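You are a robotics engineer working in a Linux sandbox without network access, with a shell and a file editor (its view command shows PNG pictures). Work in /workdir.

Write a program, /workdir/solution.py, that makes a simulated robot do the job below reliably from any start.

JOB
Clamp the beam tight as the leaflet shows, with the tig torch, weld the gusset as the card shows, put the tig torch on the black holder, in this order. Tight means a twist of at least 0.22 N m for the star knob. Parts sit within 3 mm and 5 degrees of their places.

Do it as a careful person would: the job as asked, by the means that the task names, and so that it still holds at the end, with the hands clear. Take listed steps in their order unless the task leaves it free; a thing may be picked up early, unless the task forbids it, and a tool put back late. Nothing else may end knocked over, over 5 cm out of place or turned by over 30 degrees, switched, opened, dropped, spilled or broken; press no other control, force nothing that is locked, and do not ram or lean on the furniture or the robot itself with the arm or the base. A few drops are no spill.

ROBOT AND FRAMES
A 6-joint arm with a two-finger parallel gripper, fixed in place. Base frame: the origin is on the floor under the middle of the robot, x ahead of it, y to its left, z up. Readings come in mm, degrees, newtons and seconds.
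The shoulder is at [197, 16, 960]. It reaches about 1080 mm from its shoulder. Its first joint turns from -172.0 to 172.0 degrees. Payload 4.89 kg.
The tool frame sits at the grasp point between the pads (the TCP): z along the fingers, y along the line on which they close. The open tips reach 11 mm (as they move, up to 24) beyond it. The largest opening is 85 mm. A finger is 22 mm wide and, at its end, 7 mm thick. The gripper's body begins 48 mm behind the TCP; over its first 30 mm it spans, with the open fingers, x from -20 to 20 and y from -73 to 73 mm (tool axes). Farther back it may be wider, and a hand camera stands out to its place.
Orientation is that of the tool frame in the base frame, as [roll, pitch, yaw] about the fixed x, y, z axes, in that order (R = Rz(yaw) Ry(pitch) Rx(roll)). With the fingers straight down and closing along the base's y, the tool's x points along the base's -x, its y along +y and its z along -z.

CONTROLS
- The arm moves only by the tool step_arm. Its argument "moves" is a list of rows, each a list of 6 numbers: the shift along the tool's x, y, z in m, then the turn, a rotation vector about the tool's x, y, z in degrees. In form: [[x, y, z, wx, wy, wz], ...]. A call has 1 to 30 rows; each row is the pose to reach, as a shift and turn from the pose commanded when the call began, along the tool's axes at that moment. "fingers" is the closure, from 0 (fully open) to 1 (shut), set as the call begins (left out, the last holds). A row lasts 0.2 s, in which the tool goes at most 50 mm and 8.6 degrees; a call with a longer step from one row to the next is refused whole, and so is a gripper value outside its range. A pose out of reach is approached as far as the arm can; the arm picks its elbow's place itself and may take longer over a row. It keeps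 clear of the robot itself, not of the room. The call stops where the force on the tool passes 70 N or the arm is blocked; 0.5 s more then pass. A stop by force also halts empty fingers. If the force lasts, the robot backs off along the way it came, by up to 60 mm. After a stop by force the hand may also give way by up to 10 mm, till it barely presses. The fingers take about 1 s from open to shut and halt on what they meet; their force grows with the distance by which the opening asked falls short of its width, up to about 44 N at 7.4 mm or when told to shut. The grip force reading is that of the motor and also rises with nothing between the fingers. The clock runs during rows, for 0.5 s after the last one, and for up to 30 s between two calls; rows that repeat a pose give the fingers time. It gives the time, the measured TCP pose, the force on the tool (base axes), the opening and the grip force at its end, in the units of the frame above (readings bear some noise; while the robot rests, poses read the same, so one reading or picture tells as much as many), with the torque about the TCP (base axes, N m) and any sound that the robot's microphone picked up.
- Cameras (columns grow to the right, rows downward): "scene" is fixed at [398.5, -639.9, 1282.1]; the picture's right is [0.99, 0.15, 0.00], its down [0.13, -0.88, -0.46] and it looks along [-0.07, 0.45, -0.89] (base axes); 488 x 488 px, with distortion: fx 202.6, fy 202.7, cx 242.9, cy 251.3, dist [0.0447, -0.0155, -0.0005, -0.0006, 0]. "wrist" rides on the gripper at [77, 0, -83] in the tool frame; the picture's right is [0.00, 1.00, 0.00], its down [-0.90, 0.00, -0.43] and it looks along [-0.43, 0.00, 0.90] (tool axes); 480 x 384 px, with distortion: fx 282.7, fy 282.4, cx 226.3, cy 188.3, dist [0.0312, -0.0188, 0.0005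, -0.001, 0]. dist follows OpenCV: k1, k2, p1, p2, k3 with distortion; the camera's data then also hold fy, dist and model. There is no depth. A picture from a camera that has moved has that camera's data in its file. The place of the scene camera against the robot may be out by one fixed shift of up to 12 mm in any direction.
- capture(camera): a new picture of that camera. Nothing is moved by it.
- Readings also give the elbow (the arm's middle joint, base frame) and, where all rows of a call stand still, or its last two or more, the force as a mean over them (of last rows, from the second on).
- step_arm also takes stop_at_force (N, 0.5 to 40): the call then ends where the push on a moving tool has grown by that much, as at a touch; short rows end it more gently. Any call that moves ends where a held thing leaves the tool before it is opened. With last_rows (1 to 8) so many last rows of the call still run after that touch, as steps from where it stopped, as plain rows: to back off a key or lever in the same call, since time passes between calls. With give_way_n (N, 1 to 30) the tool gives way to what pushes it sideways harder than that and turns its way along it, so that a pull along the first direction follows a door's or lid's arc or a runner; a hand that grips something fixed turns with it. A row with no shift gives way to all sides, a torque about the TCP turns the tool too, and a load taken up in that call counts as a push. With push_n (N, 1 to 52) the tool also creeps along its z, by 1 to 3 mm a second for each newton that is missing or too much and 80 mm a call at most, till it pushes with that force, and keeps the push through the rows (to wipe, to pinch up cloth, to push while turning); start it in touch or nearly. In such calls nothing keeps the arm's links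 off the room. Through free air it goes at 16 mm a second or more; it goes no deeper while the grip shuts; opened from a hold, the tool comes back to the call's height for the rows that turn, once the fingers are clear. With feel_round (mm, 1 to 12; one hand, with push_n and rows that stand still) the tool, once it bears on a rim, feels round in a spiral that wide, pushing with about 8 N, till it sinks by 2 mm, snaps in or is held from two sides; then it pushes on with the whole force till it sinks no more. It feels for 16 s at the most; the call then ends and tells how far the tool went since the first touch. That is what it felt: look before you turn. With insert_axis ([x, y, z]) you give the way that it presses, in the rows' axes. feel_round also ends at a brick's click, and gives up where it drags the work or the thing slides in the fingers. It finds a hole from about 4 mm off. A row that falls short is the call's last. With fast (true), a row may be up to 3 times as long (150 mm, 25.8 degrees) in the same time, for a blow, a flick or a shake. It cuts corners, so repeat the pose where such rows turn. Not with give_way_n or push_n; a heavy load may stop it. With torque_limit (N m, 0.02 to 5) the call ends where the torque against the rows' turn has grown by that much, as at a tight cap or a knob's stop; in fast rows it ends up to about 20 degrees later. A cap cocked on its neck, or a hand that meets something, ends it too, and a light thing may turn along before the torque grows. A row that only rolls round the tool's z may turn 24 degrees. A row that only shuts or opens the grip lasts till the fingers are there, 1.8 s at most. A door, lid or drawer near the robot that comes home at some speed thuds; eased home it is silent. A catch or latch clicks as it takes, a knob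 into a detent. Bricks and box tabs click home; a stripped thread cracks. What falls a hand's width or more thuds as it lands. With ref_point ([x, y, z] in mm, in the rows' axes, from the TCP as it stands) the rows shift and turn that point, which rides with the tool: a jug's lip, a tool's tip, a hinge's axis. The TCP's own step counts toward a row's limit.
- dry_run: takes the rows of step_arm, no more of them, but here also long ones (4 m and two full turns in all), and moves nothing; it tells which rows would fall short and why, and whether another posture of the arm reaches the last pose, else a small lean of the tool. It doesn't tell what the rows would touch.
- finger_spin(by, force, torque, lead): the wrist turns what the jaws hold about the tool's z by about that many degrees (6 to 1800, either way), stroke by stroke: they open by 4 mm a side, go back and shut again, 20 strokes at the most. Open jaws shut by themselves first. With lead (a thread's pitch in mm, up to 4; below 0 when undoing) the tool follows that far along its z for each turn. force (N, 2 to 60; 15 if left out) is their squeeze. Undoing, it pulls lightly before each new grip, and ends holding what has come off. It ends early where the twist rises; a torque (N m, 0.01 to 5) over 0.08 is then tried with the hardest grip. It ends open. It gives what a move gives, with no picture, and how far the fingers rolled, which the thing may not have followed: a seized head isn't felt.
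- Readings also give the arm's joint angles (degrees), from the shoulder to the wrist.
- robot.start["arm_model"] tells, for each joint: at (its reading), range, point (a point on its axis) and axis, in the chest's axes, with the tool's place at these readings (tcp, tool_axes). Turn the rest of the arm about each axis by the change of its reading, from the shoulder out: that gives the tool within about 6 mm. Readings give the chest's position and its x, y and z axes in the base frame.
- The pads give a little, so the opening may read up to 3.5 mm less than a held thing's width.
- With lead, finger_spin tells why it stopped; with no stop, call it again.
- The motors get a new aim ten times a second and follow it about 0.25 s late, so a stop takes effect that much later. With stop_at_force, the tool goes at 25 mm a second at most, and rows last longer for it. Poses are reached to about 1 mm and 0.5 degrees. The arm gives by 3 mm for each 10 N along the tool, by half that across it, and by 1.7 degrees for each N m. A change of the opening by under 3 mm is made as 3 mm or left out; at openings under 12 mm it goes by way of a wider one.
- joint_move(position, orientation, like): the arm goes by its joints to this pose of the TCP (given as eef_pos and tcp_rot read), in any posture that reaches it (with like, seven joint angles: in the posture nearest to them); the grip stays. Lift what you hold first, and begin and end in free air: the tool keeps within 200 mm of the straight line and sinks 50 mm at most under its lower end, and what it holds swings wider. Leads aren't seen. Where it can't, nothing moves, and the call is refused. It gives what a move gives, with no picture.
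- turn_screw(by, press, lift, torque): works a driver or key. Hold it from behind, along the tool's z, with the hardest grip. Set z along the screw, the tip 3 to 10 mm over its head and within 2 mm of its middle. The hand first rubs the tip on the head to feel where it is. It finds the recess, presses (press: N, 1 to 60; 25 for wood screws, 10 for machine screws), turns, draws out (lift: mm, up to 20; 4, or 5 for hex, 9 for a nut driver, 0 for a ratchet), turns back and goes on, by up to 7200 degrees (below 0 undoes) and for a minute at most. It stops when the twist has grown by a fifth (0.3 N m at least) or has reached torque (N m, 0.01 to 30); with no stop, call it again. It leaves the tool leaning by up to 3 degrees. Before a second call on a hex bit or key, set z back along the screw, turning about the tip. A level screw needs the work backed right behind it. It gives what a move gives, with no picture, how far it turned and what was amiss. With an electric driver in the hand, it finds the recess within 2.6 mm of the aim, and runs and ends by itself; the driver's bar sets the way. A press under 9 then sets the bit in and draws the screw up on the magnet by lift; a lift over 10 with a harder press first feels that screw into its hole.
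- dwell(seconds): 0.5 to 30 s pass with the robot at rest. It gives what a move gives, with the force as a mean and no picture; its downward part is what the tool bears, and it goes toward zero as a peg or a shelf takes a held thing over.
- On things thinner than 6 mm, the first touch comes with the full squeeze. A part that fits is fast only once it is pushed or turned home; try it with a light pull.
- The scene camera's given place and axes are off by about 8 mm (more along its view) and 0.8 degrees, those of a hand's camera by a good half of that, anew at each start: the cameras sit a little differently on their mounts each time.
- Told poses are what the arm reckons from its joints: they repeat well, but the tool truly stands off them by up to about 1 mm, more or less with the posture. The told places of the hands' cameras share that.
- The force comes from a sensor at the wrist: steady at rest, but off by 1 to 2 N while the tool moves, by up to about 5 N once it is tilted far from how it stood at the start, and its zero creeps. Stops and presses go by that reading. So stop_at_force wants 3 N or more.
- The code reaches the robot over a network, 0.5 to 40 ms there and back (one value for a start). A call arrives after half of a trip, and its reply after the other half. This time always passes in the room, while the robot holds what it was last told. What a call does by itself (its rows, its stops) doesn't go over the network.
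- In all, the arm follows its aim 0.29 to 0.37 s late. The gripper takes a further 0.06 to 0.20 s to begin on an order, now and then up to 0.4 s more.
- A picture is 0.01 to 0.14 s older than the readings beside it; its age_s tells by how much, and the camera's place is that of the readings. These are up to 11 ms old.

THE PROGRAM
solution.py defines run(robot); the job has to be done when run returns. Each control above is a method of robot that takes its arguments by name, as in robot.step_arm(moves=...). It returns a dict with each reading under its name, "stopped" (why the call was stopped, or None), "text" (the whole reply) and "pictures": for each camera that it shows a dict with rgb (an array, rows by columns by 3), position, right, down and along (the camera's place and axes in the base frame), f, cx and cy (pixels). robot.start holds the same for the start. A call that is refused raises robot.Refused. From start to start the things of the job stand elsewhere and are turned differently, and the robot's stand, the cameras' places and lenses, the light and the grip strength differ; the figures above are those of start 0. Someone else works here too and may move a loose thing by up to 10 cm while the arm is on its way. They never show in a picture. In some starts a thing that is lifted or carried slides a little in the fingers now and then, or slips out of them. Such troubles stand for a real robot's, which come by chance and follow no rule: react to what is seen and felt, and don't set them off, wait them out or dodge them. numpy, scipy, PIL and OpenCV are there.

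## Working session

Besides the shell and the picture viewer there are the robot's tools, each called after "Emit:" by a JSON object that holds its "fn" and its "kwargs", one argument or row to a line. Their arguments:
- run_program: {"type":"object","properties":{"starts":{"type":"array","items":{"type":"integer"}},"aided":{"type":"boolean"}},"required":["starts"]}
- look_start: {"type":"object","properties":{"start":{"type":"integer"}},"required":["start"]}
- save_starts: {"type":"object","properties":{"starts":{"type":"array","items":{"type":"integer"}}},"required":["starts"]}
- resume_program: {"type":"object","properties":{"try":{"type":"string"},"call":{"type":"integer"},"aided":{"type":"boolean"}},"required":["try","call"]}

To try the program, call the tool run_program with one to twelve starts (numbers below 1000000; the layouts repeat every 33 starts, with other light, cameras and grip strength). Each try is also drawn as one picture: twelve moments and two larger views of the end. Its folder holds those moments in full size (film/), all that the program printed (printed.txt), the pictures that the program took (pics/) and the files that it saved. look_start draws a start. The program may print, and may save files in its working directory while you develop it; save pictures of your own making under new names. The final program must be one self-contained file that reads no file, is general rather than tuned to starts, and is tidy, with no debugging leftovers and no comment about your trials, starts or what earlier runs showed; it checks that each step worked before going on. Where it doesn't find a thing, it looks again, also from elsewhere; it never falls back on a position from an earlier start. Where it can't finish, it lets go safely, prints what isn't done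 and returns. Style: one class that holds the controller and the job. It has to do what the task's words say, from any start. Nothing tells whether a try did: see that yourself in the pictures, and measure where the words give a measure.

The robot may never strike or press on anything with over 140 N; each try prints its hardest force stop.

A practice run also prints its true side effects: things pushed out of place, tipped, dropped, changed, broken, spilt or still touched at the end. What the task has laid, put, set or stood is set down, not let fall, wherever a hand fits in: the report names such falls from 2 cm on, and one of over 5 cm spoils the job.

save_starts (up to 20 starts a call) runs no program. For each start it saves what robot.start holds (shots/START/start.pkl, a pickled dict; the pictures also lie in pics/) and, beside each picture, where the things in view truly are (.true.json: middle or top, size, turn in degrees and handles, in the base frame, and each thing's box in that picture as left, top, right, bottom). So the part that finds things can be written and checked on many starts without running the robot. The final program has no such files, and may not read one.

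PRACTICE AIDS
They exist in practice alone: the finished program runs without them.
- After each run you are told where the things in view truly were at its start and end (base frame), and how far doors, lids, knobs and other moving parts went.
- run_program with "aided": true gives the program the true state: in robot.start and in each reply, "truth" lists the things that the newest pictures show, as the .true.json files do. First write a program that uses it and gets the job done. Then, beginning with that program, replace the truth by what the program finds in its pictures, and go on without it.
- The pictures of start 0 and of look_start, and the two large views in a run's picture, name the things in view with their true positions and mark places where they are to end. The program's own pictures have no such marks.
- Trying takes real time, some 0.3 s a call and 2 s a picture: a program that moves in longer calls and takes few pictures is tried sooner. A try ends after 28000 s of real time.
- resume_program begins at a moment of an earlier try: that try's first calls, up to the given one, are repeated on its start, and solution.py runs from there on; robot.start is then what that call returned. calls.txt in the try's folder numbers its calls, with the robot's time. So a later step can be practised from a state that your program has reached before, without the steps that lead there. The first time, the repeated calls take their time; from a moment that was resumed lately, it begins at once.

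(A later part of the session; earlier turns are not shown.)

```bash
cd /workdir && cat src/b2_cell.py src/c_see.py
```

```text
# ------------------------------------------------------------------------------ the jig and kit

BENCH = -18.0
BENCH_AREA = (-251.5, 480.0, -545.0, 590.0)
HOLES = np.array([(50.5, 130), (50.5, -130), (-29.2, 169), (-29.2, -169), (-50.5, 130), (-50.5, -130)])
RINGS = join(*(marking(circle(radius, 24, x, y), 0) for x, y in HOLES for radius in (5.5, 8.1, 11.4)))
MIDDLE, STUD, BLOCK = 8.5, 105.0, 145.0
LENGTHWAYS = turn(x=90)


def mirrored(*shapes):
    """The shapes and their mirror images across the middle of the jig."""
    return join(*shapes, *(placed(s, np.diag([1.0, -1, 1, 1])) for s in shapes))


def beam(x, y, z0, z1, bevel):
    """A box that reaches x and y to either side, with its long edges bevelled."""
    half = [(x - bevel, z0), (x, z0 + bevel), (x, z1 - bevel), (x - bevel, z1)]
    section = half + [(-a, b) for a, b in half[::-1]]
    return placed(loft([(section, -y), (section, y)]), LENGTHWAYS)


JIG = join(box(-76, 76, -200, 200, BENCH, 0), box(59, 76, -125, -100, 0, 10), mirrored(
    lathe([(4, 0), (4, 45)], MIDDLE, STUD), box(-15, 32, BLOCK - 8.5, BLOCK + 8.5, 0, 16), box(-15, 32, 34, 46, 0, 21),
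    box(-4, 21, 46, 52, 0, 27.5), box(24.5, 48, 161, 169, 0, 19),
    lathe([(8, 0), (8, 7)], 64, 187), lathe([(8, 0), (8, 7)], -64, 187)))
SOCKETS = np.vstack([HOLES, list(product((23.5, 73.5), (275, 330, 385)))])
PIN_RACK = join(box(2.5, 93.5, 250, 410, BENCH, 1), *(marking(circle(6, 16, x, y), 1) for x, y in SOCKETS[6:]))
RACK_SIDE = -144.5
BAR_RACK = join(box(-145, -108, -102, 142, BENCH, -16),
                *(box(x, x + 12.5, y, y + 24, BENCH, -2) for x in (RACK_SIDE, -121) for y in (-102, 118)))
HOLDER = join(box(-185, -130, -379, -245, BENCH, -12),
              *(box(x0, x1, y, y + 12, BENCH, top) for y in (-267, -369)
                for x0, x1, top in ((-177, -136, 49), (-177, -173, 66), (-140, -136, 66))),
              *(box(-168, -145, y, y + 15, 39, 52) for y in (-255, -384)))
CARD = loft([(oblong(215, 480, -185, 110), BENCH), (oblong(345, 480, -185, 110), 230)], step=99)
LEAFLET = loft([(oblong(-3, 300, -235, 235), 0), (oblong(150, 300, -235, 235), 305)], step=99)
WELDER = join(box(246, 520, -441, -301, BENCH, 186), box(255, 520, -390, -352, 186, 240), box(226, 246, -428, -388, 75, 115),
              *(box(223, 246, y - 14, y + 14, 9, 37) for y in (-332, -408)))
EARTH_LEAD = cable(4, (76, -112, 4), (103, -120, -6), (128, -135, -11), (143, -150, -14), (154, -175, -14),
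                   (168, -270, -14), (179, -300, -4), (186, -315, 4), (197, -328, 15), (225, -332, 23))
TORCH_LEAD = join(cable(7, (-156.5, -400, 60), (-156.5, -440, 52), (-153, -473, 28), (-125, -508, -3), (-85, -539, -15), (10, -555, -15)),
                  cable(7, (228, -408, 23), (190, -413, 16), (150, -429, -8), (134, -452, -15), (155, -485, -15), (250, -487, -15)))
FIXTURES = [JIG, PIN_RACK, BAR_RACK, HOLDER, CARD, WELDER, EARTH_LEAD, TORCH_LEAD]
BENCH_TOP = marking(oblong(*BENCH_AREA), BENCH)

TORCH_HOME = flat(-156.5, -312, 60)
TORCH_HEAD = shift(0, 101.5, -58.3) @ turn(x=11.8)
TORCH = outlined(join(
    rounded_box(11, 61, 10.5, 4), *(placed(lathe(p), LENGTHWAYS) for p in ([(6.5, -84), (6.5, -61)], [(6, 61), (6, 74)])),
    *(placed(lathe(p), TORCH_HEAD) for p in ([(0.3, 0), (1, 2), (1, 5)], [(4.7, 5), (5.3, 27)],
                                             [(5.3, 27), (8.3, 36), (8.7, 70)], [(5, 70), (5, 92)]))))

PIN = join(lathe([(3.5, 0), (5, 2), (5, 14)]), lathe([(8, 14), (8, 39), (5, 45)]))
TUBE = join(beam(12.5, 160, 0, 25, 1.2),
            *(placed(marking(oblong(-10.5, 10.5, 2, 23), 160), turn(z=a) @ LENGTHWAYS) for a in (0, 180)))
BAR = box(-4, 4, -160, 160, 0, 25)
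CHANNEL = [(-12.5, 0), (-9.5, 0), (-9.5, 22), (9.5, 22), (9.5, 0), (12.5, 0), (12.5, 25), (-12.5, 25)]
RIB = filled(placed(loft([(CHANNEL, -24), (CHANNEL, 24)]), LENGTHWAYS),
             box(-12.5, -9.5, -24, 24, 0, 25), box(9.5, 12.5, -24, 24, 0, 25), box(-12.5, 12.5, -24, 24, 22, 25))
GUSSET = join(box(-24, 24, -45, 45, 0, 4), lathe([(10, 4), (10, 26)]), marking(circle(4.5), 26))
STRAP = join(box(-11, 11, -48, 48, 0, 12), marking(circle(5), 12))
STAR = circle(1, 60) * (13.6 + 4.3 * np.abs(np.cos(np.arange(60) * np.pi / 10)) ** 1.3)[:, None]
KNOB = join(lathe([(8.5, 0), (8.5, 11)]), marking(circle(4.3), 25),
            filled(loft([(STAR, 11), (STAR, 25)], smooth=True), loft([(circle(13, 12), z) for z in (11, 25)]),
                   *(loft([(circle(3.6, 8, x, y), z) for z in (11, 25)]) for x, y in circle(13.6, 6))))


def handle(point, way, width, bite, cost=0.0):
    """A place to pinch: the closing line's middle and way (an azimuth or UP), and how far the pads should reach below it."""
    across = UP if way is UP else turn(z=way)[:3, 0]
    return Record(point=np.array(point, float), across=across, width=width, bite=bite, cost=cost)


def resting(shape, pose):
    """The pose of a shape, turned like this, that lies on the level z = 0 over the origin."""
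    corners = apply(pose, np.vstack(shape.corners))
    middle = (corners.min(0) + corners.max(0)) / 2
    return shift(-middle[0], -middle[1], -corners[:, 2].min()) @ pose


def kind(name, shape, colour, period, most_tilt, handles, places, entry, falls=(), leanings=(), doubles=(), props=(), flips=()):
    """A sort of part.

    period is the angle about z after which it looks the same, most_tilt how far from upright it can seem to be,
    and entry how far above its place it can first meet the jig. falls are the other ways in which it can be
    laid down, leanings those in which it is often found, and doubles the turns after which it looks much the same.
    props are poses on a fixture that help a fallen part up again, flips the angles about y that change nothing.
    """
    corners, s = np.vstack(shape.corners), shape.samples[::3]
    middle = (corners.min(0) + corners.max(0)) / 2
    rests = [shift(z=-corners[:, 2].min())] + [resting(shape, turn(*way)) for way in (*falls, *leanings)]
    return Record(name=name, shape=shape, colour=colour, period=period, turns=[turn(z=a) for a in range(0, 360, period)],
                  most_tilt=most_tilt, handles=handles, places=places, entry=entry, props=props, rests=rests, landings=rests[:1 + len(falls)],
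                  doubles=doubles, flips=[about(middle, turn(y=a)) for a in (0, *flips)], middle=middle, reach=np.ptp(corners, axis=0).max() / 2,
                  long=np.ptp(corners[:, 1]) > 200, inner=s[:, :3] - 2.5 * unit(s[:, 6:9] + s[:, 9:12]))


# Colours against the bench's grey: log(red / green) and log(blue / green), and how far each may stray.
SHINY, STEEL = (-0.055, 0.04, 0.035, 0.16), (0.075, 0.0, 0.045, 0.07)
YELLOW, RED, BLUE = (0.07, -0.58, 0.2, 0.24), (0.95, 0.0, 0.4, 0.3), (-0.5, 0.6, 0.4, 0.4)
PINS = kind("pin", PIN, SHINY, 15, 130,
            [handle((0, 0, z), a, 16, 6, cost) for a in range(0, 180, 15) for z, cost in ((26, 0), (31, 0.6))]
            + [handle((0, y, 22.5), UP, 45, 6, 2) for y in (0, 6, -6)],
            [flat(x, y, -14) for x, y in HOLES], 14, falls=[(0, 90)], leanings=[(0, 75), (0, 60)])
ALONG = [((0, y, z), bite, abs(y) / 6 + cost) for y in (0, 12, -12, 24, -24)
         for z, bite, cost in ((12.5, 8, 0), (19, 8, 2.6), (22, 2, 6))]
TUBES = kind("square tube", TUBE, STEEL, 180, 45, [handle(p, 0, 25, bite, cost) for p, bite, cost in ALONG], [flat(-29, 0, 0)], 31,
             flips=(90, 180, 270))
BARS = kind("flat bar", BAR, STEEL, 180, 90, [handle(p, 0, 8, bite, cost) for p, bite, cost in ALONG] + [handle((0, 0, 12.5), UP, 25, 2)],
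            [flat(37.5, 0, 0)], 31, falls=[(0, 90)], flips=(180,),
            props=[flat(RACK_SIDE - 4.5, 20, -2, yaw) @ resting(BAR, turn(y=roll)) for yaw in (0, 180) for roll in (90, -90)])
RIBS = kind("rib", RIB, STEEL, 180, 180,
            [handle((0, y, 18), 0, 25, 7, abs(y) / 8) for y in (0, 10, -10)]
            + [handle((0, 0, z), 90, 48, 8, 1) for z in (18, 12.5)] + [handle((0, 0, 12.5), UP, 25, 8, 1)],
            [flat(MIDDLE, y, 0, 90) for y in (BLOCK, -BLOCK)], 25,
            falls=[(0, 90), (90, 0), (0, 180)], doubles=[about((0, 0, 12.5), turn(y=a)) for a in (90, 180, 270)])
GUSSETS = kind("gusset", GUSSET, STEEL, 180, 180,
               [handle((0, 0, 17), a, 20, 8, 0.3 * (a % 90 > 0)) for a in range(0, 180, 15)]
               + [handle((0, y, 2), 0, 48, 8, cost) for y, cost in ((32, 3), (-32, 3), (0, 4))]
               + [handle((x, y, 2), UP, 4, 6, 3) for x in (15, -15) for y in (24, -24)],
               [flat(MIDDLE, 0, 21)], 7, falls=[(0, 50), (68, 0), (0, 122.5), (0, 180)], leanings=[(148, 0)],
               doubles=[about((0, 0, 2), turn(y=180))])
STRAPS = kind("strap", STRAP, YELLOW, 180, 90,
              [handle((0, y, 6), 0, 22, 4, abs(y) / 12) for y in (0, 18, -18, 36, -36)] + [handle((x, 0, 6), UP, 12, 4) for x in (0, 6, -6)],
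              [flat(MIDDLE, y, 25, 90) for y in (STUD, -STUD)], 20, falls=[(0, 50), (0, 90)], flips=(180,))
KNOBS = kind("star knob", KNOB, RED, 60, 180, [handle((0, 0, 19), a, 35, 8, 1.5 * (a % 60 == 0)) for a in range(0, 180, 30)],
             [flat(MIDDLE, y, 37) for y in (STUD, -STUD)], 8,
             falls=[(90, 0), (0, 180)], leanings=[(58, 0)], doubles=[turn(z=20), turn(z=-20)])
TORCHES = kind("tig torch", TORCH, BLUE, 360, 100,
               [handle((0, y, 0), way, width, 8, (24 - y) / 12) for way, width in ((0, 22), (UP, 21)) for y in (24, 12, 0)],
               [TORCH_HOME], 18, falls=[(0, 90), (0, -90)], props=[shift(z=8) @ TORCH_HOME @ turn(y=roll) for roll in (35, -35)])
TORCHES.inner = TORCHES.inner[np.abs(TORCHES.inner[:, 1]) < 58]
KIT = PINS, TUBES, BARS, RIBS, GUSSETS, STRAPS, KNOBS


def thing(of_kind, pose, upset=False):
    """A part in a pose. One that is upset has had a fall or a knock, and may lie in any way and on anything."""
    if pose[2, 2] < 0.7:
        pose = max((pose @ flip for flip in of_kind.flips), key=lambda p: round(p[2, 2], 3))
    if of_kind is PINS and fallen(pose):
        pose = pose @ turn(z=np.degrees(np.arctan2(-pose[2, 1], -pose[2, 0])))
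    return Record(kind=of_kind, pose=pose, body=placed(of_kind.shape, pose), upset=upset, measured=0, wedged=False)


def attitudes(of_kind):
    """Poses that between them come near to every way in which a part can lie or lean."""
    k, corners = np.arange(4000), np.vstack(of_kind.shape.corners) - of_kind.middle
    heights, angles = np.linspace(1, np.cos(np.radians(of_kind.most_tilt)), len(k)), k * np.pi * (3 - 5 ** 0.5)
    ups = np.c_[np.c_[np.cos(angles), np.sin(angles)] * np.sqrt(1 - heights ** 2)[:, None], heights]
    ups = ups[np.abs(ups[:, 1]) * of_kind.reach < 34]
    poses, gaps = list(of_kind.rests), np.full(len(ups), np.inf)
    for pose in poses:
        for t in of_kind.turns:
            gaps = np.minimum(gaps, np.abs((ups - (pose @ t)[2, :3]) @ corners[::1 + len(corners) // 60].T).max(1))
        if pose is poses[-1] and gaps.max() > (5.5 if of_kind is not TORCHES else 16):
            poses.append(resting(of_kind.shape, aligning(ups[gaps.argmax()], UP)))
    return poses


def middle_of(part):
    return apply(part.pose, part.kind.middle)


def on_jig(part):
    return (np.abs(middle_of(part)[:2]) < (76, 200)).all()


def lowest(shape, pose):
    return apply(pose, np.vstack(shape.corners))[:, 2].min()


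def edge_room(part):
    """How far a part keeps from the edges of the bench."""
    corners = np.vstack(part.body.corners)[:, :2]
    return min((corners - BENCH_AREA[::2]).min(), (BENCH_AREA[1::2] - corners).min())


def landings(part):
    """The ways to lay a part down, each turned as little as can be: those nearer to upright, and last as it lies."""
    angle, poses = lambda pose: apart(pose, part.pose)[1], []
    for rest in part.kind.landings:
        spins = [(part.pose @ inv(rest @ t), rest @ t) for t in part.kind.turns]
        poses.append(min((turn(z=np.degrees(np.arctan2(s[1, 0] - s[0, 1], s[0, 0] + s[1, 1]))) @ pose for s, pose in spins), key=angle))
    as_it_lies = min(poses, key=angle)
    return [pose for pose in poses if pose[2, 2] > as_it_lies[2, 2] + 0.1 and part.kind is not PINS] + [as_it_lies]


def grip_at(part, pinch, flip, lean, bite, skew, level, cost):
    """The tool's pose, and the part's pose in the tool, for one way to take a part by a handle."""
    across, point = part.pose[:3, :3] @ pinch.across, apply(part.pose, pinch.point)
    sine, cosine = abs(np.sin(np.radians(lean))), np.cos(np.radians(lean))
    inward = min(22, bite / max(sine, 1e-6)) / 2
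    tool = hand(*point, np.degrees(np.arctan2(across[1], across[0])) + 90 + flip, lean)
    tool = tool @ shift(np.sign(lean) * (11 - inward), 0, (bite - inward * sine) / cosine - tip_depth(pinch.width))
    square = about(point, aligning(across * [1, 1, 0], across)) @ tool
    span = pinch.width / np.cos(np.radians(skew)) + 22 * np.tan(np.radians(abs(skew))) + 25 * level * abs(across[2])
    return Record(tool=about(point, turn(z=skew)) @ (tool if level else square), hold=inv(square) @ part.pose,
                  width=pinch.width, span=span, skew=skew, cost=cost)


def grips(part, skews=(0,), lean_step=10):
    """The ways to take a part, best first.

    A skew grip comes down turned against the part, and a level one doesn't follow its slope:
    the closing fingers then draw the part square.
    """
    pinches = [(h, abs(part.pose[2, :3] @ h.across)) for h in part.kind.handles]
    pinches = [(h, level, h.cost + (4 + 3 * slope if level else 10 * slope ** 2)) for h, slope in pinches for level in (False, True)
               if slope < (0.2 if part.kind is PINS else 0.72) and (slope > 0.2 or not level)]
    ways = [(h, flip, lean, h.bite - less, skew, level, cost + 0.4 * less + (lean / 30) ** 2 + abs(skew) / 8)
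            for (h, level, cost), flip, lean, less, skew in product(pinches, (0, 180), np.arange(-60, 61, lean_step), (0, 2, 4, 6), skews)
            if h.bite - less >= 2 and (not skew or h.width <= 25 and not level)]
    return (grip_at(part, *way) for way in sorted(ways, key=lambda way: way[-1]))


# --------------------------------------------------------------------------------------- seeing
# A view holds an undistorted picture, the camera's pose and a mask of what the hand leaves free.


def straightened(picture):
    """The picture without lens distortion, scaled so that its light parts are about 1."""
    f, cx, cy = picture["f"], picture["cx"], picture["cy"]
    lens = np.array([[f, 0, cx], [0, picture.get("fy", f), cy], [0, 0, 1]])
    ideal = np.array([[f, 0, cx], [0, f, cy], [0, 0, 1]])
    rgb = np.asarray(picture["rgb"], np.float32)
    maps = cv2.initUndistortRectifyMap(lens, np.asarray(picture.get("dist", np.zeros(5)), float), None, ideal,
                                       rgb.shape[1::-1], cv2.CV_32FC1)
    image = cv2.remap(rgb, *maps, cv2.INTER_CUBIC, borderMode=cv2.BORDER_REPLICATE)
    return cv2.GaussianBlur(image, (0, 0), 0.6) / np.float32(max(np.percentile(rgb[:220].mean(2), 80), 20))


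def pixels(view, local):
    """Where points given in the camera's frame lie in the picture."""
    return local[..., :2] / np.maximum(local[..., 2:], 1.0) * view.f + view.centre


def project(view, points):
    return pixels(view, apply(inv(view.pose), points))


def sample(image, uv, outside=0.0):
    """Reads an image at an array of pixel positions with two or more leading axes."""
    uv = np.asarray(uv, np.float32)
    if not uv.size:
        return np.zeros(uv.shape[:-1] + image.shape[2:], np.float32)
    values = cv2.remap(image, uv.reshape(len(uv), -1, 2), None, cv2.INTER_LINEAR,
                       borderMode=cv2.BORDER_CONSTANT, borderValue=(outside,) * 3)
    return values.reshape(uv.shape[:-1] + image.shape[2:])


def free_mask(view, margin):
    """1 where the picture shows the room, 0 where it shows the hand and along its border."""
    mask = np.zeros(view.image.shape[:2], np.uint8)
    for block in hand_blocks(view.opening)[:9]:
        corners = project(view, apply(view.tool, list(product(block[:2], block[2:4], block[4:]))))
        cv2.fillConvexPoly(mask, cv2.convexHull(np.clip(corners, -3000, 3000).round().astype(np.int32)), 1)
    mask[[0, -1]] = mask[:, [0, -1]] = 1
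    return (cv2.distanceTransform(1 - mask, cv2.DIST_L2, 3) > margin).astype(np.float32)


def level_grid(x0, x1, y0, y1, z, step):
    x, y = np.meshgrid(np.arange(x0, x1, step), np.arange(y0, y1, step), indexing="ij")
    return np.stack([x, y, np.full_like(x, z, dtype=float)], -1)


def peaks(score, floor, spacing, most):
    """The indices of the highest local maxima of a map."""
    tops = np.argwhere((score >= ndimage.maximum_filter(score, spacing)) & (score > floor))
    return [tuple(t) for t in tops[np.argsort(-score[tuple(tops.T)])][:most]]


def facing(shape, eye):
    """The edge samples that show from a point, and which of them are on the outline."""
    s = shape.samples
    first, second = (((eye - s[:, :3]) * s[:, k:k + 3]).sum(1) > 0 for k in (6, 9))
    keep = (first != second) | (first & second & (s[:, 12] == 0))
    keep[keep] = ~hidden(s[keep, :3], eye, shape.solids)
    return s[keep], (first != second)[keep]


def edge_matches(view, shape, relative, blockers, reach):
    """Pairs the shape's visible edge samples with the picture's edges up to reach pixels off."""
    s, outline = facing(shape, inv(relative)[:3, 3])
    local = apply(relative, s[:, :3])
    keep = (sample(view.free, pixels(view, local)[None])[0] > 0.99) & (local[:, 2] > 20)
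    keep[keep] = ~hidden(apply(view.pose, local[keep]), view.pose[:3, 3], blockers, 0.0)
    s, outline, local = s[keep], outline[keep], local[keep]
    if len(s) < 3:
        return None
    uv = pixels(view, local)
    along = pixels(view, local + s[:, 3:6] @ relative[:3, :3].T) - uv
    length = np.linalg.norm(along, axis=1) * local[:, 2] / view.f
    along = unit(along)
    normal = along[:, ::-1] * [1, -1]
    offsets = np.arange(-reach - 1, reach + 1.01, 0.5)
    line = uv[:, None] + offsets[:, None] * normal[:, None]
    profile = sum(sample(view.edges, line + k * along[:, None]) for k in (-1.2, 0, 1.2)) / 3
    slope = np.linalg.norm(profile[:, 2:] - profile[:, :-2], axis=2)
    before, middle, after = slope[:, :-2], slope[:, 1:-1], slope[:, 2:]
    merit = (middle >= before) * (middle > after) * middle ** 0.6 * np.exp(-(offsets[2:-2] / reach) ** 2)
    best = np.arange(len(s)), merit.argmax(1)
    bend = np.maximum(2 * middle[best] - before[best] - after[best], 1e-6)
    offset = offsets[2:-2][best[1]] + np.clip(0.25 * (after[best] - before[best]) / bend, -0.25, 0.25)
    contrast = (merit[best] > 0) * middle[best] ** 2 / (middle[best] ** 2 + 0.03 ** 2)
    return Record(view=view, samples=s, normal=normal, goal=(uv * normal).sum(1) + offset, offset=offset,
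                  contrast=contrast, share=np.minimum(length, 1) * np.where(outline, 1.0, 0.4))


def fit_edges(views, shape, locate, spread, blockers=(), reaches=(5, 4, 2.5, 1.5, 1.5)):
    """Finds the numbers x that lay the shape, at locate(view, x) in each camera, on the pictures' edges.

    spread is how far each number is expected to stray from 0. Also gives the share of the visible
    edges that the pictures bear out, and how many samples were visible.
    """
    spread = np.asarray(spread, float)
    x = np.zeros(len(spread))
    for reach in reaches:
        found = [edge_matches(v, shape, locate(v, x), blockers, reach) for v in views]
        found = [m for m in found if m]
        if not found:
            return x, 0.0, 0.0

        def misfit(numbers):
            return np.concatenate([(pixels(m.view, apply(locate(m.view, numbers), m.samples[:, :3])) * m.normal).sum(1) - m.goal
                                   for m in found])

        share = np.concatenate([m.share for m in found])
        trust = share * np.concatenate([m.contrast for m in found])
        start = misfit(x)
        slopes = np.stack([(misfit(x + d) - start) / 0.01 for d in np.diag(0.01 * spread)], 1)
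        step = np.zeros(len(x))
        for _ in range(4):
            weight = trust / (1 + ((start + slopes @ step) / (0.35 * reach)) ** 2)
            step = -np.linalg.solve(slopes.T * weight @ slopes + np.eye(len(x)), slopes.T * weight @ start + x / spread)
        x = x + step * spread
    return x, trust @ np.exp(-(start + slopes @ step) ** 2) / share.sum(), share.sum()


def fit_pose(views, shape, pose, axes, spread, blockers=(), reaches=(5, 4, 2.5, 1.5, 1.5)):
    """Refines a pose; spread gives the leeway of three shifts along the axes and three turns about them."""
    loose, rest = np.flatnonzero(spread), inv(axes) @ pose
    moved = lambda x: axes @ untwist(np.bincount(loose, x, 6)) @ rest
    x, support, seen = fit_edges(views, shape, lambda view, x: inv(view.pose) @ moved(x),
                                 np.asarray(spread, float)[loose], blockers, reaches)
    return Record(pose=moved(x), support=support, seen=seen)


def ring_spots(view, middle, reach=420):
    """Where yellow rings with a dark middle lie on the level plane through a point."""
    step = 1.5
    grid = level_grid(middle[0] - reach, middle[0] + reach, middle[1] - reach, middle[1] + reach, middle[2], step)
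    uv = project(view, grid)
    level = sample(view.image, uv)
    yellow = level[..., :2].min(2) - 0.6 * level[..., 2]
    radius = np.hypot(*np.mgrid[-10:11, -10:11]) * step
    pattern = np.where(radius < 5.5, -1.0, (radius > 8) & (radius < 11.5)).astype(np.float32)
    score = np.pad(cv2.matchTemplate(yellow, cv2.GaussianBlur(pattern, (0, 0), 1), cv2.TM_CCOEFF_NORMED), 10)
    score *= ndimage.minimum_filter(sample(view.free, uv), 13) > 0.5
    return np.array([grid[p] for p in peaks(score, 0.55, 11, 16)]).reshape(-1, 3)


def jig_from_spots(spots, eye):
    """The jig pose that puts most holes on the spots, and their number."""
    holes, marks = HOLES @ [1, 1j], spots[:, :2] @ [1, 1j]
    best = (0, 0, None)
    for (i, j), (a, b) in product(combinations(range(len(holes)), 2), permutations(marks, 2)):
        scale = (b - a) / (holes[j] - holes[i])
        if not 0.85 < abs(scale) < 1.15:
            continue
        misses = np.abs((a + scale * (holes - holes[i]))[:, None] - marks)
        hit = misses.min(1) < 3.5
        scale, origin = np.polyfit(holes[hit], marks[misses.argmin(1)[hit]], 1)
        if (hit.sum(), -misses.min(1)[hit].sum()) > best[:2]:
            middle = eye + (np.array([origin.real, origin.imag, spots[0, 2]]) - eye) / abs(scale)
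            best = hit.sum(), -misses.min(1)[hit].sum(), flat(*middle, np.angle(scale, deg=True))
    return best[2], best[0]


def ring_middle(view, point, reach):
    """The pixel at the middle of the yellow ring that lies near a point of the plate, or None."""
    step, half = 0.4, reach + 14
    grid = level_grid(point[0] - half, point[0] + half, point[1] - half, point[1] + half, point[2], step)
    uv = project(view, grid)
    level = sample(view.image, uv)
    off_ring = np.abs(np.hypot(*np.mgrid[-34:35, -34:35]) * step - 9.75).astype(np.float32)
    band = off_ring < 3.4
    score = cv2.matchTemplate(level[..., :2].mean(2) - level[..., 2], np.clip((1.65 - off_ring) / 0.7, -1, 1),
                              cv2.TM_CCOEFF_NORMED, mask=band.astype(np.float32))
    score = np.nan_to_num(score, posinf=0, neginf=0)
    i, j = np.unravel_index(score.argmax(), score.shape)
    if score[i, j] < 0.7 or min(i, j) == 0 or max(i, j) == len(score) - 1:
        return None
    if sample(view.free, uv[i:i + 69, j:j + 69])[band].min() < 0.5:
        return None
    fine = [step * (c - a) / (4 * b - 2 * a - 2 * c) for a, b, c in (score[i - 1:i + 2, j], score[i, j - 1:j + 2])]
    return project(view, grid[i + 34, j + 34] + [*fine, 0])


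def calibrated(views):
    """The jig's pose and the camera's error on its mount that best explain the rings in the views."""
    spread = np.array([8, 8, 8, 1.5, 4, 4, 5, 0.5, 0.5, 0.5])
    camera = lambda view, x: inv(flat(*x[:4])) @ view.pose @ untwist(x[4:])
    x = np.zeros(len(spread))
    for reach in (18, 4):
        seen = [(view, hole, ring_middle(Record(**{**vars(view), "pose": camera(view, x)}), hole, reach))
                for view in views for hole in np.c_[HOLES, np.zeros(len(HOLES))]]
        seen = [s for s in seen if s[2] is not None]
        if len(seen) < 10:
            return None
        misfit = lambda x: np.ravel([pixels(view, apply(inv(camera(view, x)), hole)) - uv for view, hole, uv in seen])
        x = least_squares(lambda x: np.r_[misfit(x) / 0.3, x / spread], x, loss="soft_l1").x
    return Record(jig=flat(*x[:4]), mount=untwist(x[4:]), error=np.median(np.abs(misfit(x))), count=len(seen))
```

```bash
cd /workdir && cat src/c2_find.py
```

```text
CELL, LAYER, DIRECTIONS = 1.5, 3, 8
PINCH = shift(z=12)


def bench_grey(views):
    """The colour that the bench has in these pictures."""
    grid = level_grid(-240, 180, -480, 560, BENCH, 12)
    seen = np.vstack([sample(v.image, project(v, grid))[sample(v.free, project(v, grid)) > 0.99] for v in views])
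    return np.median(seen / np.maximum(seen.mean(1, keepdims=True), 0.01), 0)


def leaflet_in(views):
    """The leaflet's shape, stood on the line behind the pin rack where the bench turns into white paper."""
    poses = [flat(x, 355, BENCH, yaw) for x in range(130, 290, 2) for yaw in range(-15, 16)]
    strips = np.array([apply(pose, [[(x, y, 0) for y in range(-160, 161, 10)] for x in (-3, 4)]) for pose in poses])
    rise, count = 0, 20
    for view in views:
        uv = project(view, strips)
        light, shown = sample(view.image, uv).mean(3), sample(view.free, uv).min(1)
        rise, count = rise + (shown * (light[:, 1] - light[:, 0])).sum(1), count + shown.sum(1)
    return placed(LEAFLET, poses[np.argmax(rise / count)])


def likeness(rgb, colour, grey):
    """How near pixels come to a colour, from 0 to 1. A glint counts as shiny metal."""
    red, green, blue = np.moveaxis(np.log(np.maximum(rgb / grey, 0.02)), -1, 0)
    near = np.exp(-((red - green - colour[0]) / colour[2]) ** 2 - ((blue - green - colour[1]) / colour[3]) ** 2)
    return np.where((colour is SHINY) & (blue > 0.33), 1, near * (green > -1.7)).astype(np.float32)


def level_maps(views, area, z, colour, grey):
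    """How well the views agree, at each cell of a level, on an edge of each direction and on a colour."""
    grid = level_grid(*area, z, CELL)
    total, weights = np.zeros((DIRECTIONS + 1, *grid.shape[:2]), np.float32), np.full(grid.shape[:2], 0.3, np.float32)
    for view in views:
        local = apply(inv(view.pose), grid[::8, ::8])
        inside = np.argwhere(sample(view.free, pixels(view, local)) * (local[..., 2] < 480) > 0) * 8
        if not len(inside):
            continue
        patch = tuple(slice(max(lo - 8, 0), hi + 8) for lo, hi in zip(inside.min(0), inside.max(0)))
        local = apply(inv(view.pose), grid[patch])
        uv = pixels(view, local)
        level = sample(view.image, uv)
        weight = sample(view.free, uv) * np.minimum(300 / np.linalg.norm(local, axis=2), 1).astype(np.float32) ** 3
        dx, dy = (cv2.Sobel(level, -1, *order, scale=1 / 8) for order in ((0, 1), (1, 0)))
        xx, yy, xy = (cv2.transform(a * b, np.ones((1, 3))) for a, b in ((dx, dx), (dy, dy), (dx, dy)))
        energy = xx + yy + 1e-9
        strength = weight * np.sqrt(energy) / (np.sqrt(energy) + 0.04)
        for k, angle in enumerate(np.arange(DIRECTIONS) * 2 * np.pi / DIRECTIONS):
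            across = 0.5 + (0.5 * (yy - xx) * float(np.cos(angle)) - xy * float(np.sin(angle))) / energy
            total[k][patch] += strength * (across * across) ** 2
        total[-1][patch] += weight * likeness(cv2.blur(level, (2, 2)), colour, grey.astype(np.float32))
        weights[patch] += weight
    return np.round(255 * total / weights).astype(np.uint8)


def top_edges(shape):
    """60 samples of the level edges that show from above, shared fairly between their directions."""
    s = facing(shape, np.array([0, 0, 5000.0]))[0]
    s = s[np.abs(s[:, 5]) < 0.6]
    group = np.round(np.arctan2(s[:, 4], s[:, 3]) / np.pi * 4).astype(int) % 4
    share = np.cumsum(np.bincount(group)[group] ** -0.5)
    return s[np.searchsorted(share, (np.arange(60) + 0.5) / 60 * share[-1])]


def border_for(of_kind):
    """By how many cells the maps have to reach beyond the area in which a part's middle may be."""
    return int((1.25 * of_kind.reach + 8) / CELL)


def guesses(levels, area, of_kind, rest, floors, most):
    """The poses at which a part, lying in one way on one of these floors, best matches the maps of the levels."""
    s = top_edges(placed(of_kind.shape, rest))
    inner = s[:, :3] - 3 * unit((s[:, 6:9] + s[:, 9:12]) * [1, 1, 0])
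    solid = np.flatnonzero(np.abs(s[:, 6:9] + s[:, 9:12]).sum(1) > 0.1)[::2]
    layers, border = np.round(s[:, 2] / LAYER).astype(int), border_for(of_kind)
    maps = {k: np.stack([levels(k + round(floor / LAYER)) for floor in floors], -1) for k in set(layers)}
    rows, columns = np.array(maps[layers[0]].shape[1:3]) - 2 * border

    def added(chosen, channels, points):
        total = np.zeros((rows, columns, len(floors)), np.uint16)
        for k, channel, (i, j) in zip(chosen, channels, np.round(points[:, :2] / CELL).astype(int) + border):
            total += maps[k][channel, i:i + rows, j:j + columns]
        return total * np.float32(1 / 255 / len(points))

    best, best_yaw = np.zeros((2, rows, columns, len(floors)), np.float32)
    for yaw in np.arange(0, 360 if tilt(rest) > 0.1 else of_kind.period, min(170 / of_kind.reach, 15)):
        ways = np.round((np.degrees(np.arctan2(s[:, 4], s[:, 3])) + yaw) / 180 * DIRECTIONS).astype(int) % DIRECTIONS
        edges = added(layers, ways, apply(turn(z=yaw), s[:, :3]))
        score = edges * (0.2 + added(layers[solid], [-1] * len(solid), apply(turn(z=yaw), inner[solid])))
        best_yaw[score > best] = yaw
        best = np.maximum(best, score)
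    return [(best[i, j, k], flat(area[0] + i * CELL, area[2] + j * CELL, floors[k], best_yaw[i, j, k]) @ rest)
            for i, j, k in peaks(best, 0.1, (11, 11, 1), most)]


def without(view, bodies, outlines=()):
    """The view with these bodies, and the edges of those outlines, masked out."""
    mask = np.zeros(view.free.shape, np.uint8)
    for corners in (c for body in bodies for c in body.corners):
        local = apply(inv(view.pose), corners)
        if local[:, 2].min() > 10:
            cv2.fillConvexPoly(mask, cv2.convexHull(pixels(view, local).round().astype(np.int32)), 1)
    for shape in outlines:
        local = apply(inv(view.pose), facing(shape, view.pose[:3, 3])[0][:, :3])
        for uv in pixels(view, local[local[:, 2] > 10]).round().astype(int).tolist():
            cv2.circle(mask, uv, 1, 1, -1)
    return Record(**{**vars(view), "free": view.free * (1 - cv2.dilate(mask, np.ones((3, 3))))})


def clear_of(view, points, blockers):
    """Which points the view shows."""
    local = apply(inv(view.pose), points)
    shown = (sample(view.free, pixels(view, local)[None])[0] > 0.99) & (local[:, 2] > 20)
    shown[shown] = ~hidden(points[shown], view.pose[:3, 3], blockers, 0.0)
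    return shown


def best_views(views, points, count):
    """The views that show these points largest."""
    merits = [clear_of(v, points, ()) @ np.linalg.norm(points - v.pose[:3, 3], axis=1) ** -2.0 for v in views]
    return {k for k in np.argsort(merits)[-count:] if merits[k] > 0.1 * max(merits)}


def examine(views, of_kind, pose, spread, others, grey, reaches=(5, 4, 2.5, 1.5, 1.5)):
    """Fits a part to the best views, and rates how well its edges and its colour are borne out."""
    middle, inner = apply(pose, of_kind.middle), apply(pose, of_kind.inner)
    pieces = [inner[of_kind.inner[:, 1] * side > 120] for side in (1, -1)] if of_kind.long else []
    views = [views[k] for k in best_views(views, inner, 5 - len(pieces)).union(*(best_views(views, p, 3) for p in pieces))]
    blockers = [planes for planes, _, _ in solids_near(others, middle - of_kind.reach - 70, middle + of_kind.reach + 70)]
    fit = fit_pose(views, of_kind.shape, pose, shift(*middle), spread, blockers, reaches)
    top = apply(fit.pose, of_kind.inner[inner[:, 2] >= np.percentile(inner[:, 2], 75 * (of_kind is PINS))])
    colours = [sample(v.image, project(v, top)[None])[0][clear_of(v, top, blockers)] for v in views]
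    fit.colour = likeness(np.vstack(colours + [np.zeros((1, 3))]), of_kind.colour, grey).mean()
    fit.merit = (fit.seen > 15) * fit.support * (0.5 + fit.colour)
    fit.sure = fit.merit > 0.42
    return fit


def leeway(of_kind, pose, rise=0.0, rock=0.0):
    """How far a part may be off a pose: three shifts and three turns."""
    swing = min(150 / of_kind.reach, 10)
    return [3, 3, rise, rock * swing, rock * swing, 0 if of_kind is PINS and not fallen(pose) else swing]


def by_its_ends(views, shape, pose):
    """The pose of a long part, moved along its length to where its ends show best."""
    ends = shape_of(shape.samples[np.abs(shape.samples[:, 1]) > 145], shape.solids, shape.corners)
    views = [views[k] for y in (-160, 160) for k in best_views(views, apply(pose, [(0, y - 20, 12), (0, y + 20, 12)]), 3)]
    fits = [fit_pose(views, ends, pose @ shift(y=y), pose, [0, 4, 0, 0, 0, 0], reaches=(4, 2, 1.5)) for y in range(-24, 25, 6)]
    return max(fits, key=lambda f: f.support).pose


def refined(views, of_kind, pose, others, grey):
    """The fit of a part as it lies on the level, or tilted where it leans or that is clearly better."""
    leaning = np.abs(pose[2, :3]).max() < 0.9999
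    level = examine(views, of_kind, pose, leeway(of_kind, pose, 1 + 2 * leaning, leaning), others, grey)
    if level.support < 0.27:
        return level
    if of_kind.long:
        level = examine(views, of_kind, by_its_ends(views, of_kind.shape, level.pose), leeway(of_kind, pose, 1.0), others, grey)
    tilted = examine(views, of_kind, level.pose, leeway(of_kind, pose, 3.0, 1.0), others, grey)
    if leaning:
        tilted.merit -= 0.06
        return tilted
    hover = lowest(of_kind.shape, level.pose) - BENCH
    if hover < 1.3:
        level = examine(views, of_kind, shift(z=-hover) @ level.pose, leeway(of_kind, pose), others, grey, reaches=(2, 1.5))
    better = tilted.support > level.support + 0.1 and lowest(of_kind.shape, tilted.pose) > BENCH - 1.5
    return tilted if better and apart(tilted.pose, level.pose)[1] > (1.5 if of_kind.long else 6) else level


def truest(views, of_kind, fit, others, grey):
    """Of a fit and its doubles, the one for which the pictures hold most evidence."""
    fits = [examine(views, of_kind, fit.pose @ double, leeway(of_kind, fit.pose), others, grey, (3, 1.5, 1.5)) for double in of_kind.doubles]
    return max([fit] + fits, key=lambda f: (f.support - 0.4) * f.seen)


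def fit_held(view, shape, hold, spread=(1, 0.1, 1, 0, 2, 0), reaches=(2.5, 1.5, 1.5)):
    """Refines the pose of a shape in the tool frame."""
    fit = fit_pose([view], shape, view.tool @ hold, view.tool @ PINCH, spread, (), reaches)
    fit.hold = inv(view.tool) @ fit.pose
    return fit


def landmarks(view, shape, hold):
    """The fit of those edges of a held part that show well and would betray a slide, or None if they are too few."""
    rough = fit_held(view, shape, hold, np.ones(6), (4, 2.5, 1.5))
    found = edge_matches(view, shape, inv(view.pose) @ rough.pose, (), 2.0)
    if found is None:
        return None
    keep = (found.contrast > 0.6) & (np.abs(found.offset) < 1.2) & (np.abs(found.samples[:, 3:6] @ hold[1, :3]) > 0.45)
    marks = shape_of(found.samples[keep], shape.solids, shape.corners)
    fit = fit_held(view, marks, rough.hold)
    return Record(shape=marks, **vars(fit)) if fit.seen > 5 else None


def slide_in_hand(view, marks):
    """How a held part has slid and swung between the pads since its landmarks were noted, or None if it hasn't."""
    best = fit_held(view, marks.shape, marks.hold)
    most = best.support + 0.15
    down = unit(-view.tool[2, :3] * [1, 0, 1])
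    across = np.cross(down, (0, 1, 0))
    swings = [side * angle for angle in (4, 8, 13, 19, 26, 34, 43) for side in (1, -1)]
    for way, swing in chain(product(np.outer(range(-16, 17, 2), down), [0]), product([3 * across, -3 * across], [0]),
                            product([3 * across, -3 * across, *np.outer((0, 4, 8, 12), down)], swings)):
        fit = fit_held(view, marks.shape, shift(*way) @ about(PINCH[:3, 3], turn(y=swing)) @ marks.hold, reaches=(5, 3, 1.5, 1.5))
        change = twist(inv(PINCH) @ fit.hold @ inv(marks.hold) @ PINCH)
        merit = fit.support - 0.003 * abs(change[:3] @ down) - 0.025 * abs(change[:3] @ across) - 0.03 * abs(change[4]) ** 0.5
        if merit > most and fit.seen > 0.6 * marks.seen:
            best, most = fit, merit
    corners = np.vstack(marks.shape.corners)
    moved = np.linalg.norm(apply(best.hold, corners) - apply(marks.hold, corners), axis=1).max()
    return untwist(twist(best.hold @ inv(marks.hold)) * [1, 0, 1, 0, 1, 0]) if best.support > 0.3 and moved > 2 else None


def dimmed(view):
    """The view without glints, which drown the faint outline of a lying pin."""
    local = cv2.medianBlur(np.clip(128 * view.image, 0, 255).astype(np.uint8), 41) / np.float32(128)
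    return Record(**{**vars(view), "edges": np.minimum(view.image, 1.1 * local)})


def overlap(part, shapes):
    """How deep a part lies in the shapes. The spigot of a pin in a hole doesn't count."""
    inner = part.kind.inner
    if part.kind is PINS and np.linalg.norm(SOCKETS - part.pose[:2, 3], axis=1).min() < 3:
        inner = inner[inner[:, 2] > 16]
    return -clearance(apply(part.pose, inner), shapes, 2.0)


def likeliest(options, of_kind, count, each):
    """The poses of the count best guesses, with no more than each of them at one spot."""
    poses, spots = [], np.zeros((0, 3))
    for _, pose in sorted(options, key=lambda guess: -guess[0]):
        spot = apply(pose, of_kind.middle)
        if len(poses) < count and (np.linalg.norm((spots - spot)[:, :2], axis=1) < 15).sum() < each:
            poses, spots = poses + [pose], np.vstack([spots, spot])
    return poses


def find_parts(views, area, wanted, known, fixtures, grey, anywhere=False):
    """Finds the wanted parts (a list of kinds) besides the known things.

    As a rule they are taken to lie on the bench; with anywhere they may as well lean, or lie on other things.
    """
    found, bodies, outlines = [], [t.body for t in known], [PIN_RACK, BAR_RACK, BENCH_TOP]
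    if anywhere:
        views, blockers = [without(v, [], outlines + bodies + [JIG, RINGS, HOLDER]) for v in views], fixtures + bodies
    else:
        views, blockers = [without(v, bodies + [JIG, HOLDER], outlines) for v in views], []
    for of_kind, upright in product((TORCHES, STRAPS, KNOBS, GUSSETS, TUBES, BARS, RIBS, PINS), (False,) if anywhere else (True, False)):
        missing = sum(k is of_kind for k in wanted) - sum(t.kind is of_kind for t in found)
        if missing <= 0:
            continue
        clean = [without(v, [t.body for t in found]) for v in views]
        dim = lru_cache(None)(lambda: [dimmed(v) for v in clean])
        mapped = np.add(area, border_for(of_kind) * CELL * np.array([-1, 1, -1, 1]))
        levels = lru_cache(None)(lambda k: level_maps(clean, mapped, k * LAYER, of_kind.colour, grey))
        rests = attitudes(of_kind) if anywhere else of_kind.rests[:1] if upright else of_kind.rests[1:]
        floors = np.arange(BENCH, 40, 6) if anywhere else [BENCH] + [BENCH + 5] * (of_kind is PINS and upright)
        options = [g for rest in rests for g in guesses(levels, area, of_kind, rest, floors, 2 * missing + 4)]

        def rated(pose):
            fit = refined(dim() if of_kind is PINS and fallen(pose) else clean, of_kind, pose, blockers, grey)
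            fit.merit = fit.merit * fit.seen / (fit.seen + 12) - 0.1 * max(overlap(thing(of_kind, fit.pose), fixtures) - 3, 0)
            fit.start = pose
            return fit

        fits = [rated(pose) for pose in likeliest(options, of_kind, 2 * missing + (26 if anywhere else 7), 12)]
        fits += [rated(about(apply(fit.start, of_kind.middle), turn(z=yaw)) @ fit.start)
                 for fit in sorted(fits, key=lambda f: -f.merit)[:3] if fallen(fit.start) and not of_kind.long
                 for yaw in (10, -10, 170, 180, 190)]
        for fit in sorted(fits, key=lambda f: -f.merit):
            part, others = thing(of_kind, fit.pose, anywhere), [t.body for t in known + found]
            height = lowest(of_kind.shape, fit.pose) - BENCH
            borne = height > -3 and (height < 3 or overlap(part, fixtures + others) > -8)
            apart_from_others = overlap(part, others) < 4 and clearance(middle_of(part)[None], others) > -2
            good = missing and fit.merit > 0.4 and borne and apart_from_others
            if DEBUG: DEBUG('   ', of_kind.name, apply(fit.pose, of_kind.middle).round(), round(np.degrees(np.arccos(np.clip(fit.pose[2, 2], -1, 1)))), round(yaw_of(fit.pose @ turn(y=-90 * (tilt(fit.pose) > 10)))), f'{fit.support:.2f} {fit.colour:.2f} {fit.seen:.0f}', round(fit.merit, 2), good)
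            if good:
                found.append(thing(of_kind, truest(clean, of_kind, fit, blockers, grey).pose, True) if anywhere else part)
                missing -= 1
    return found
DEBUG = None
```

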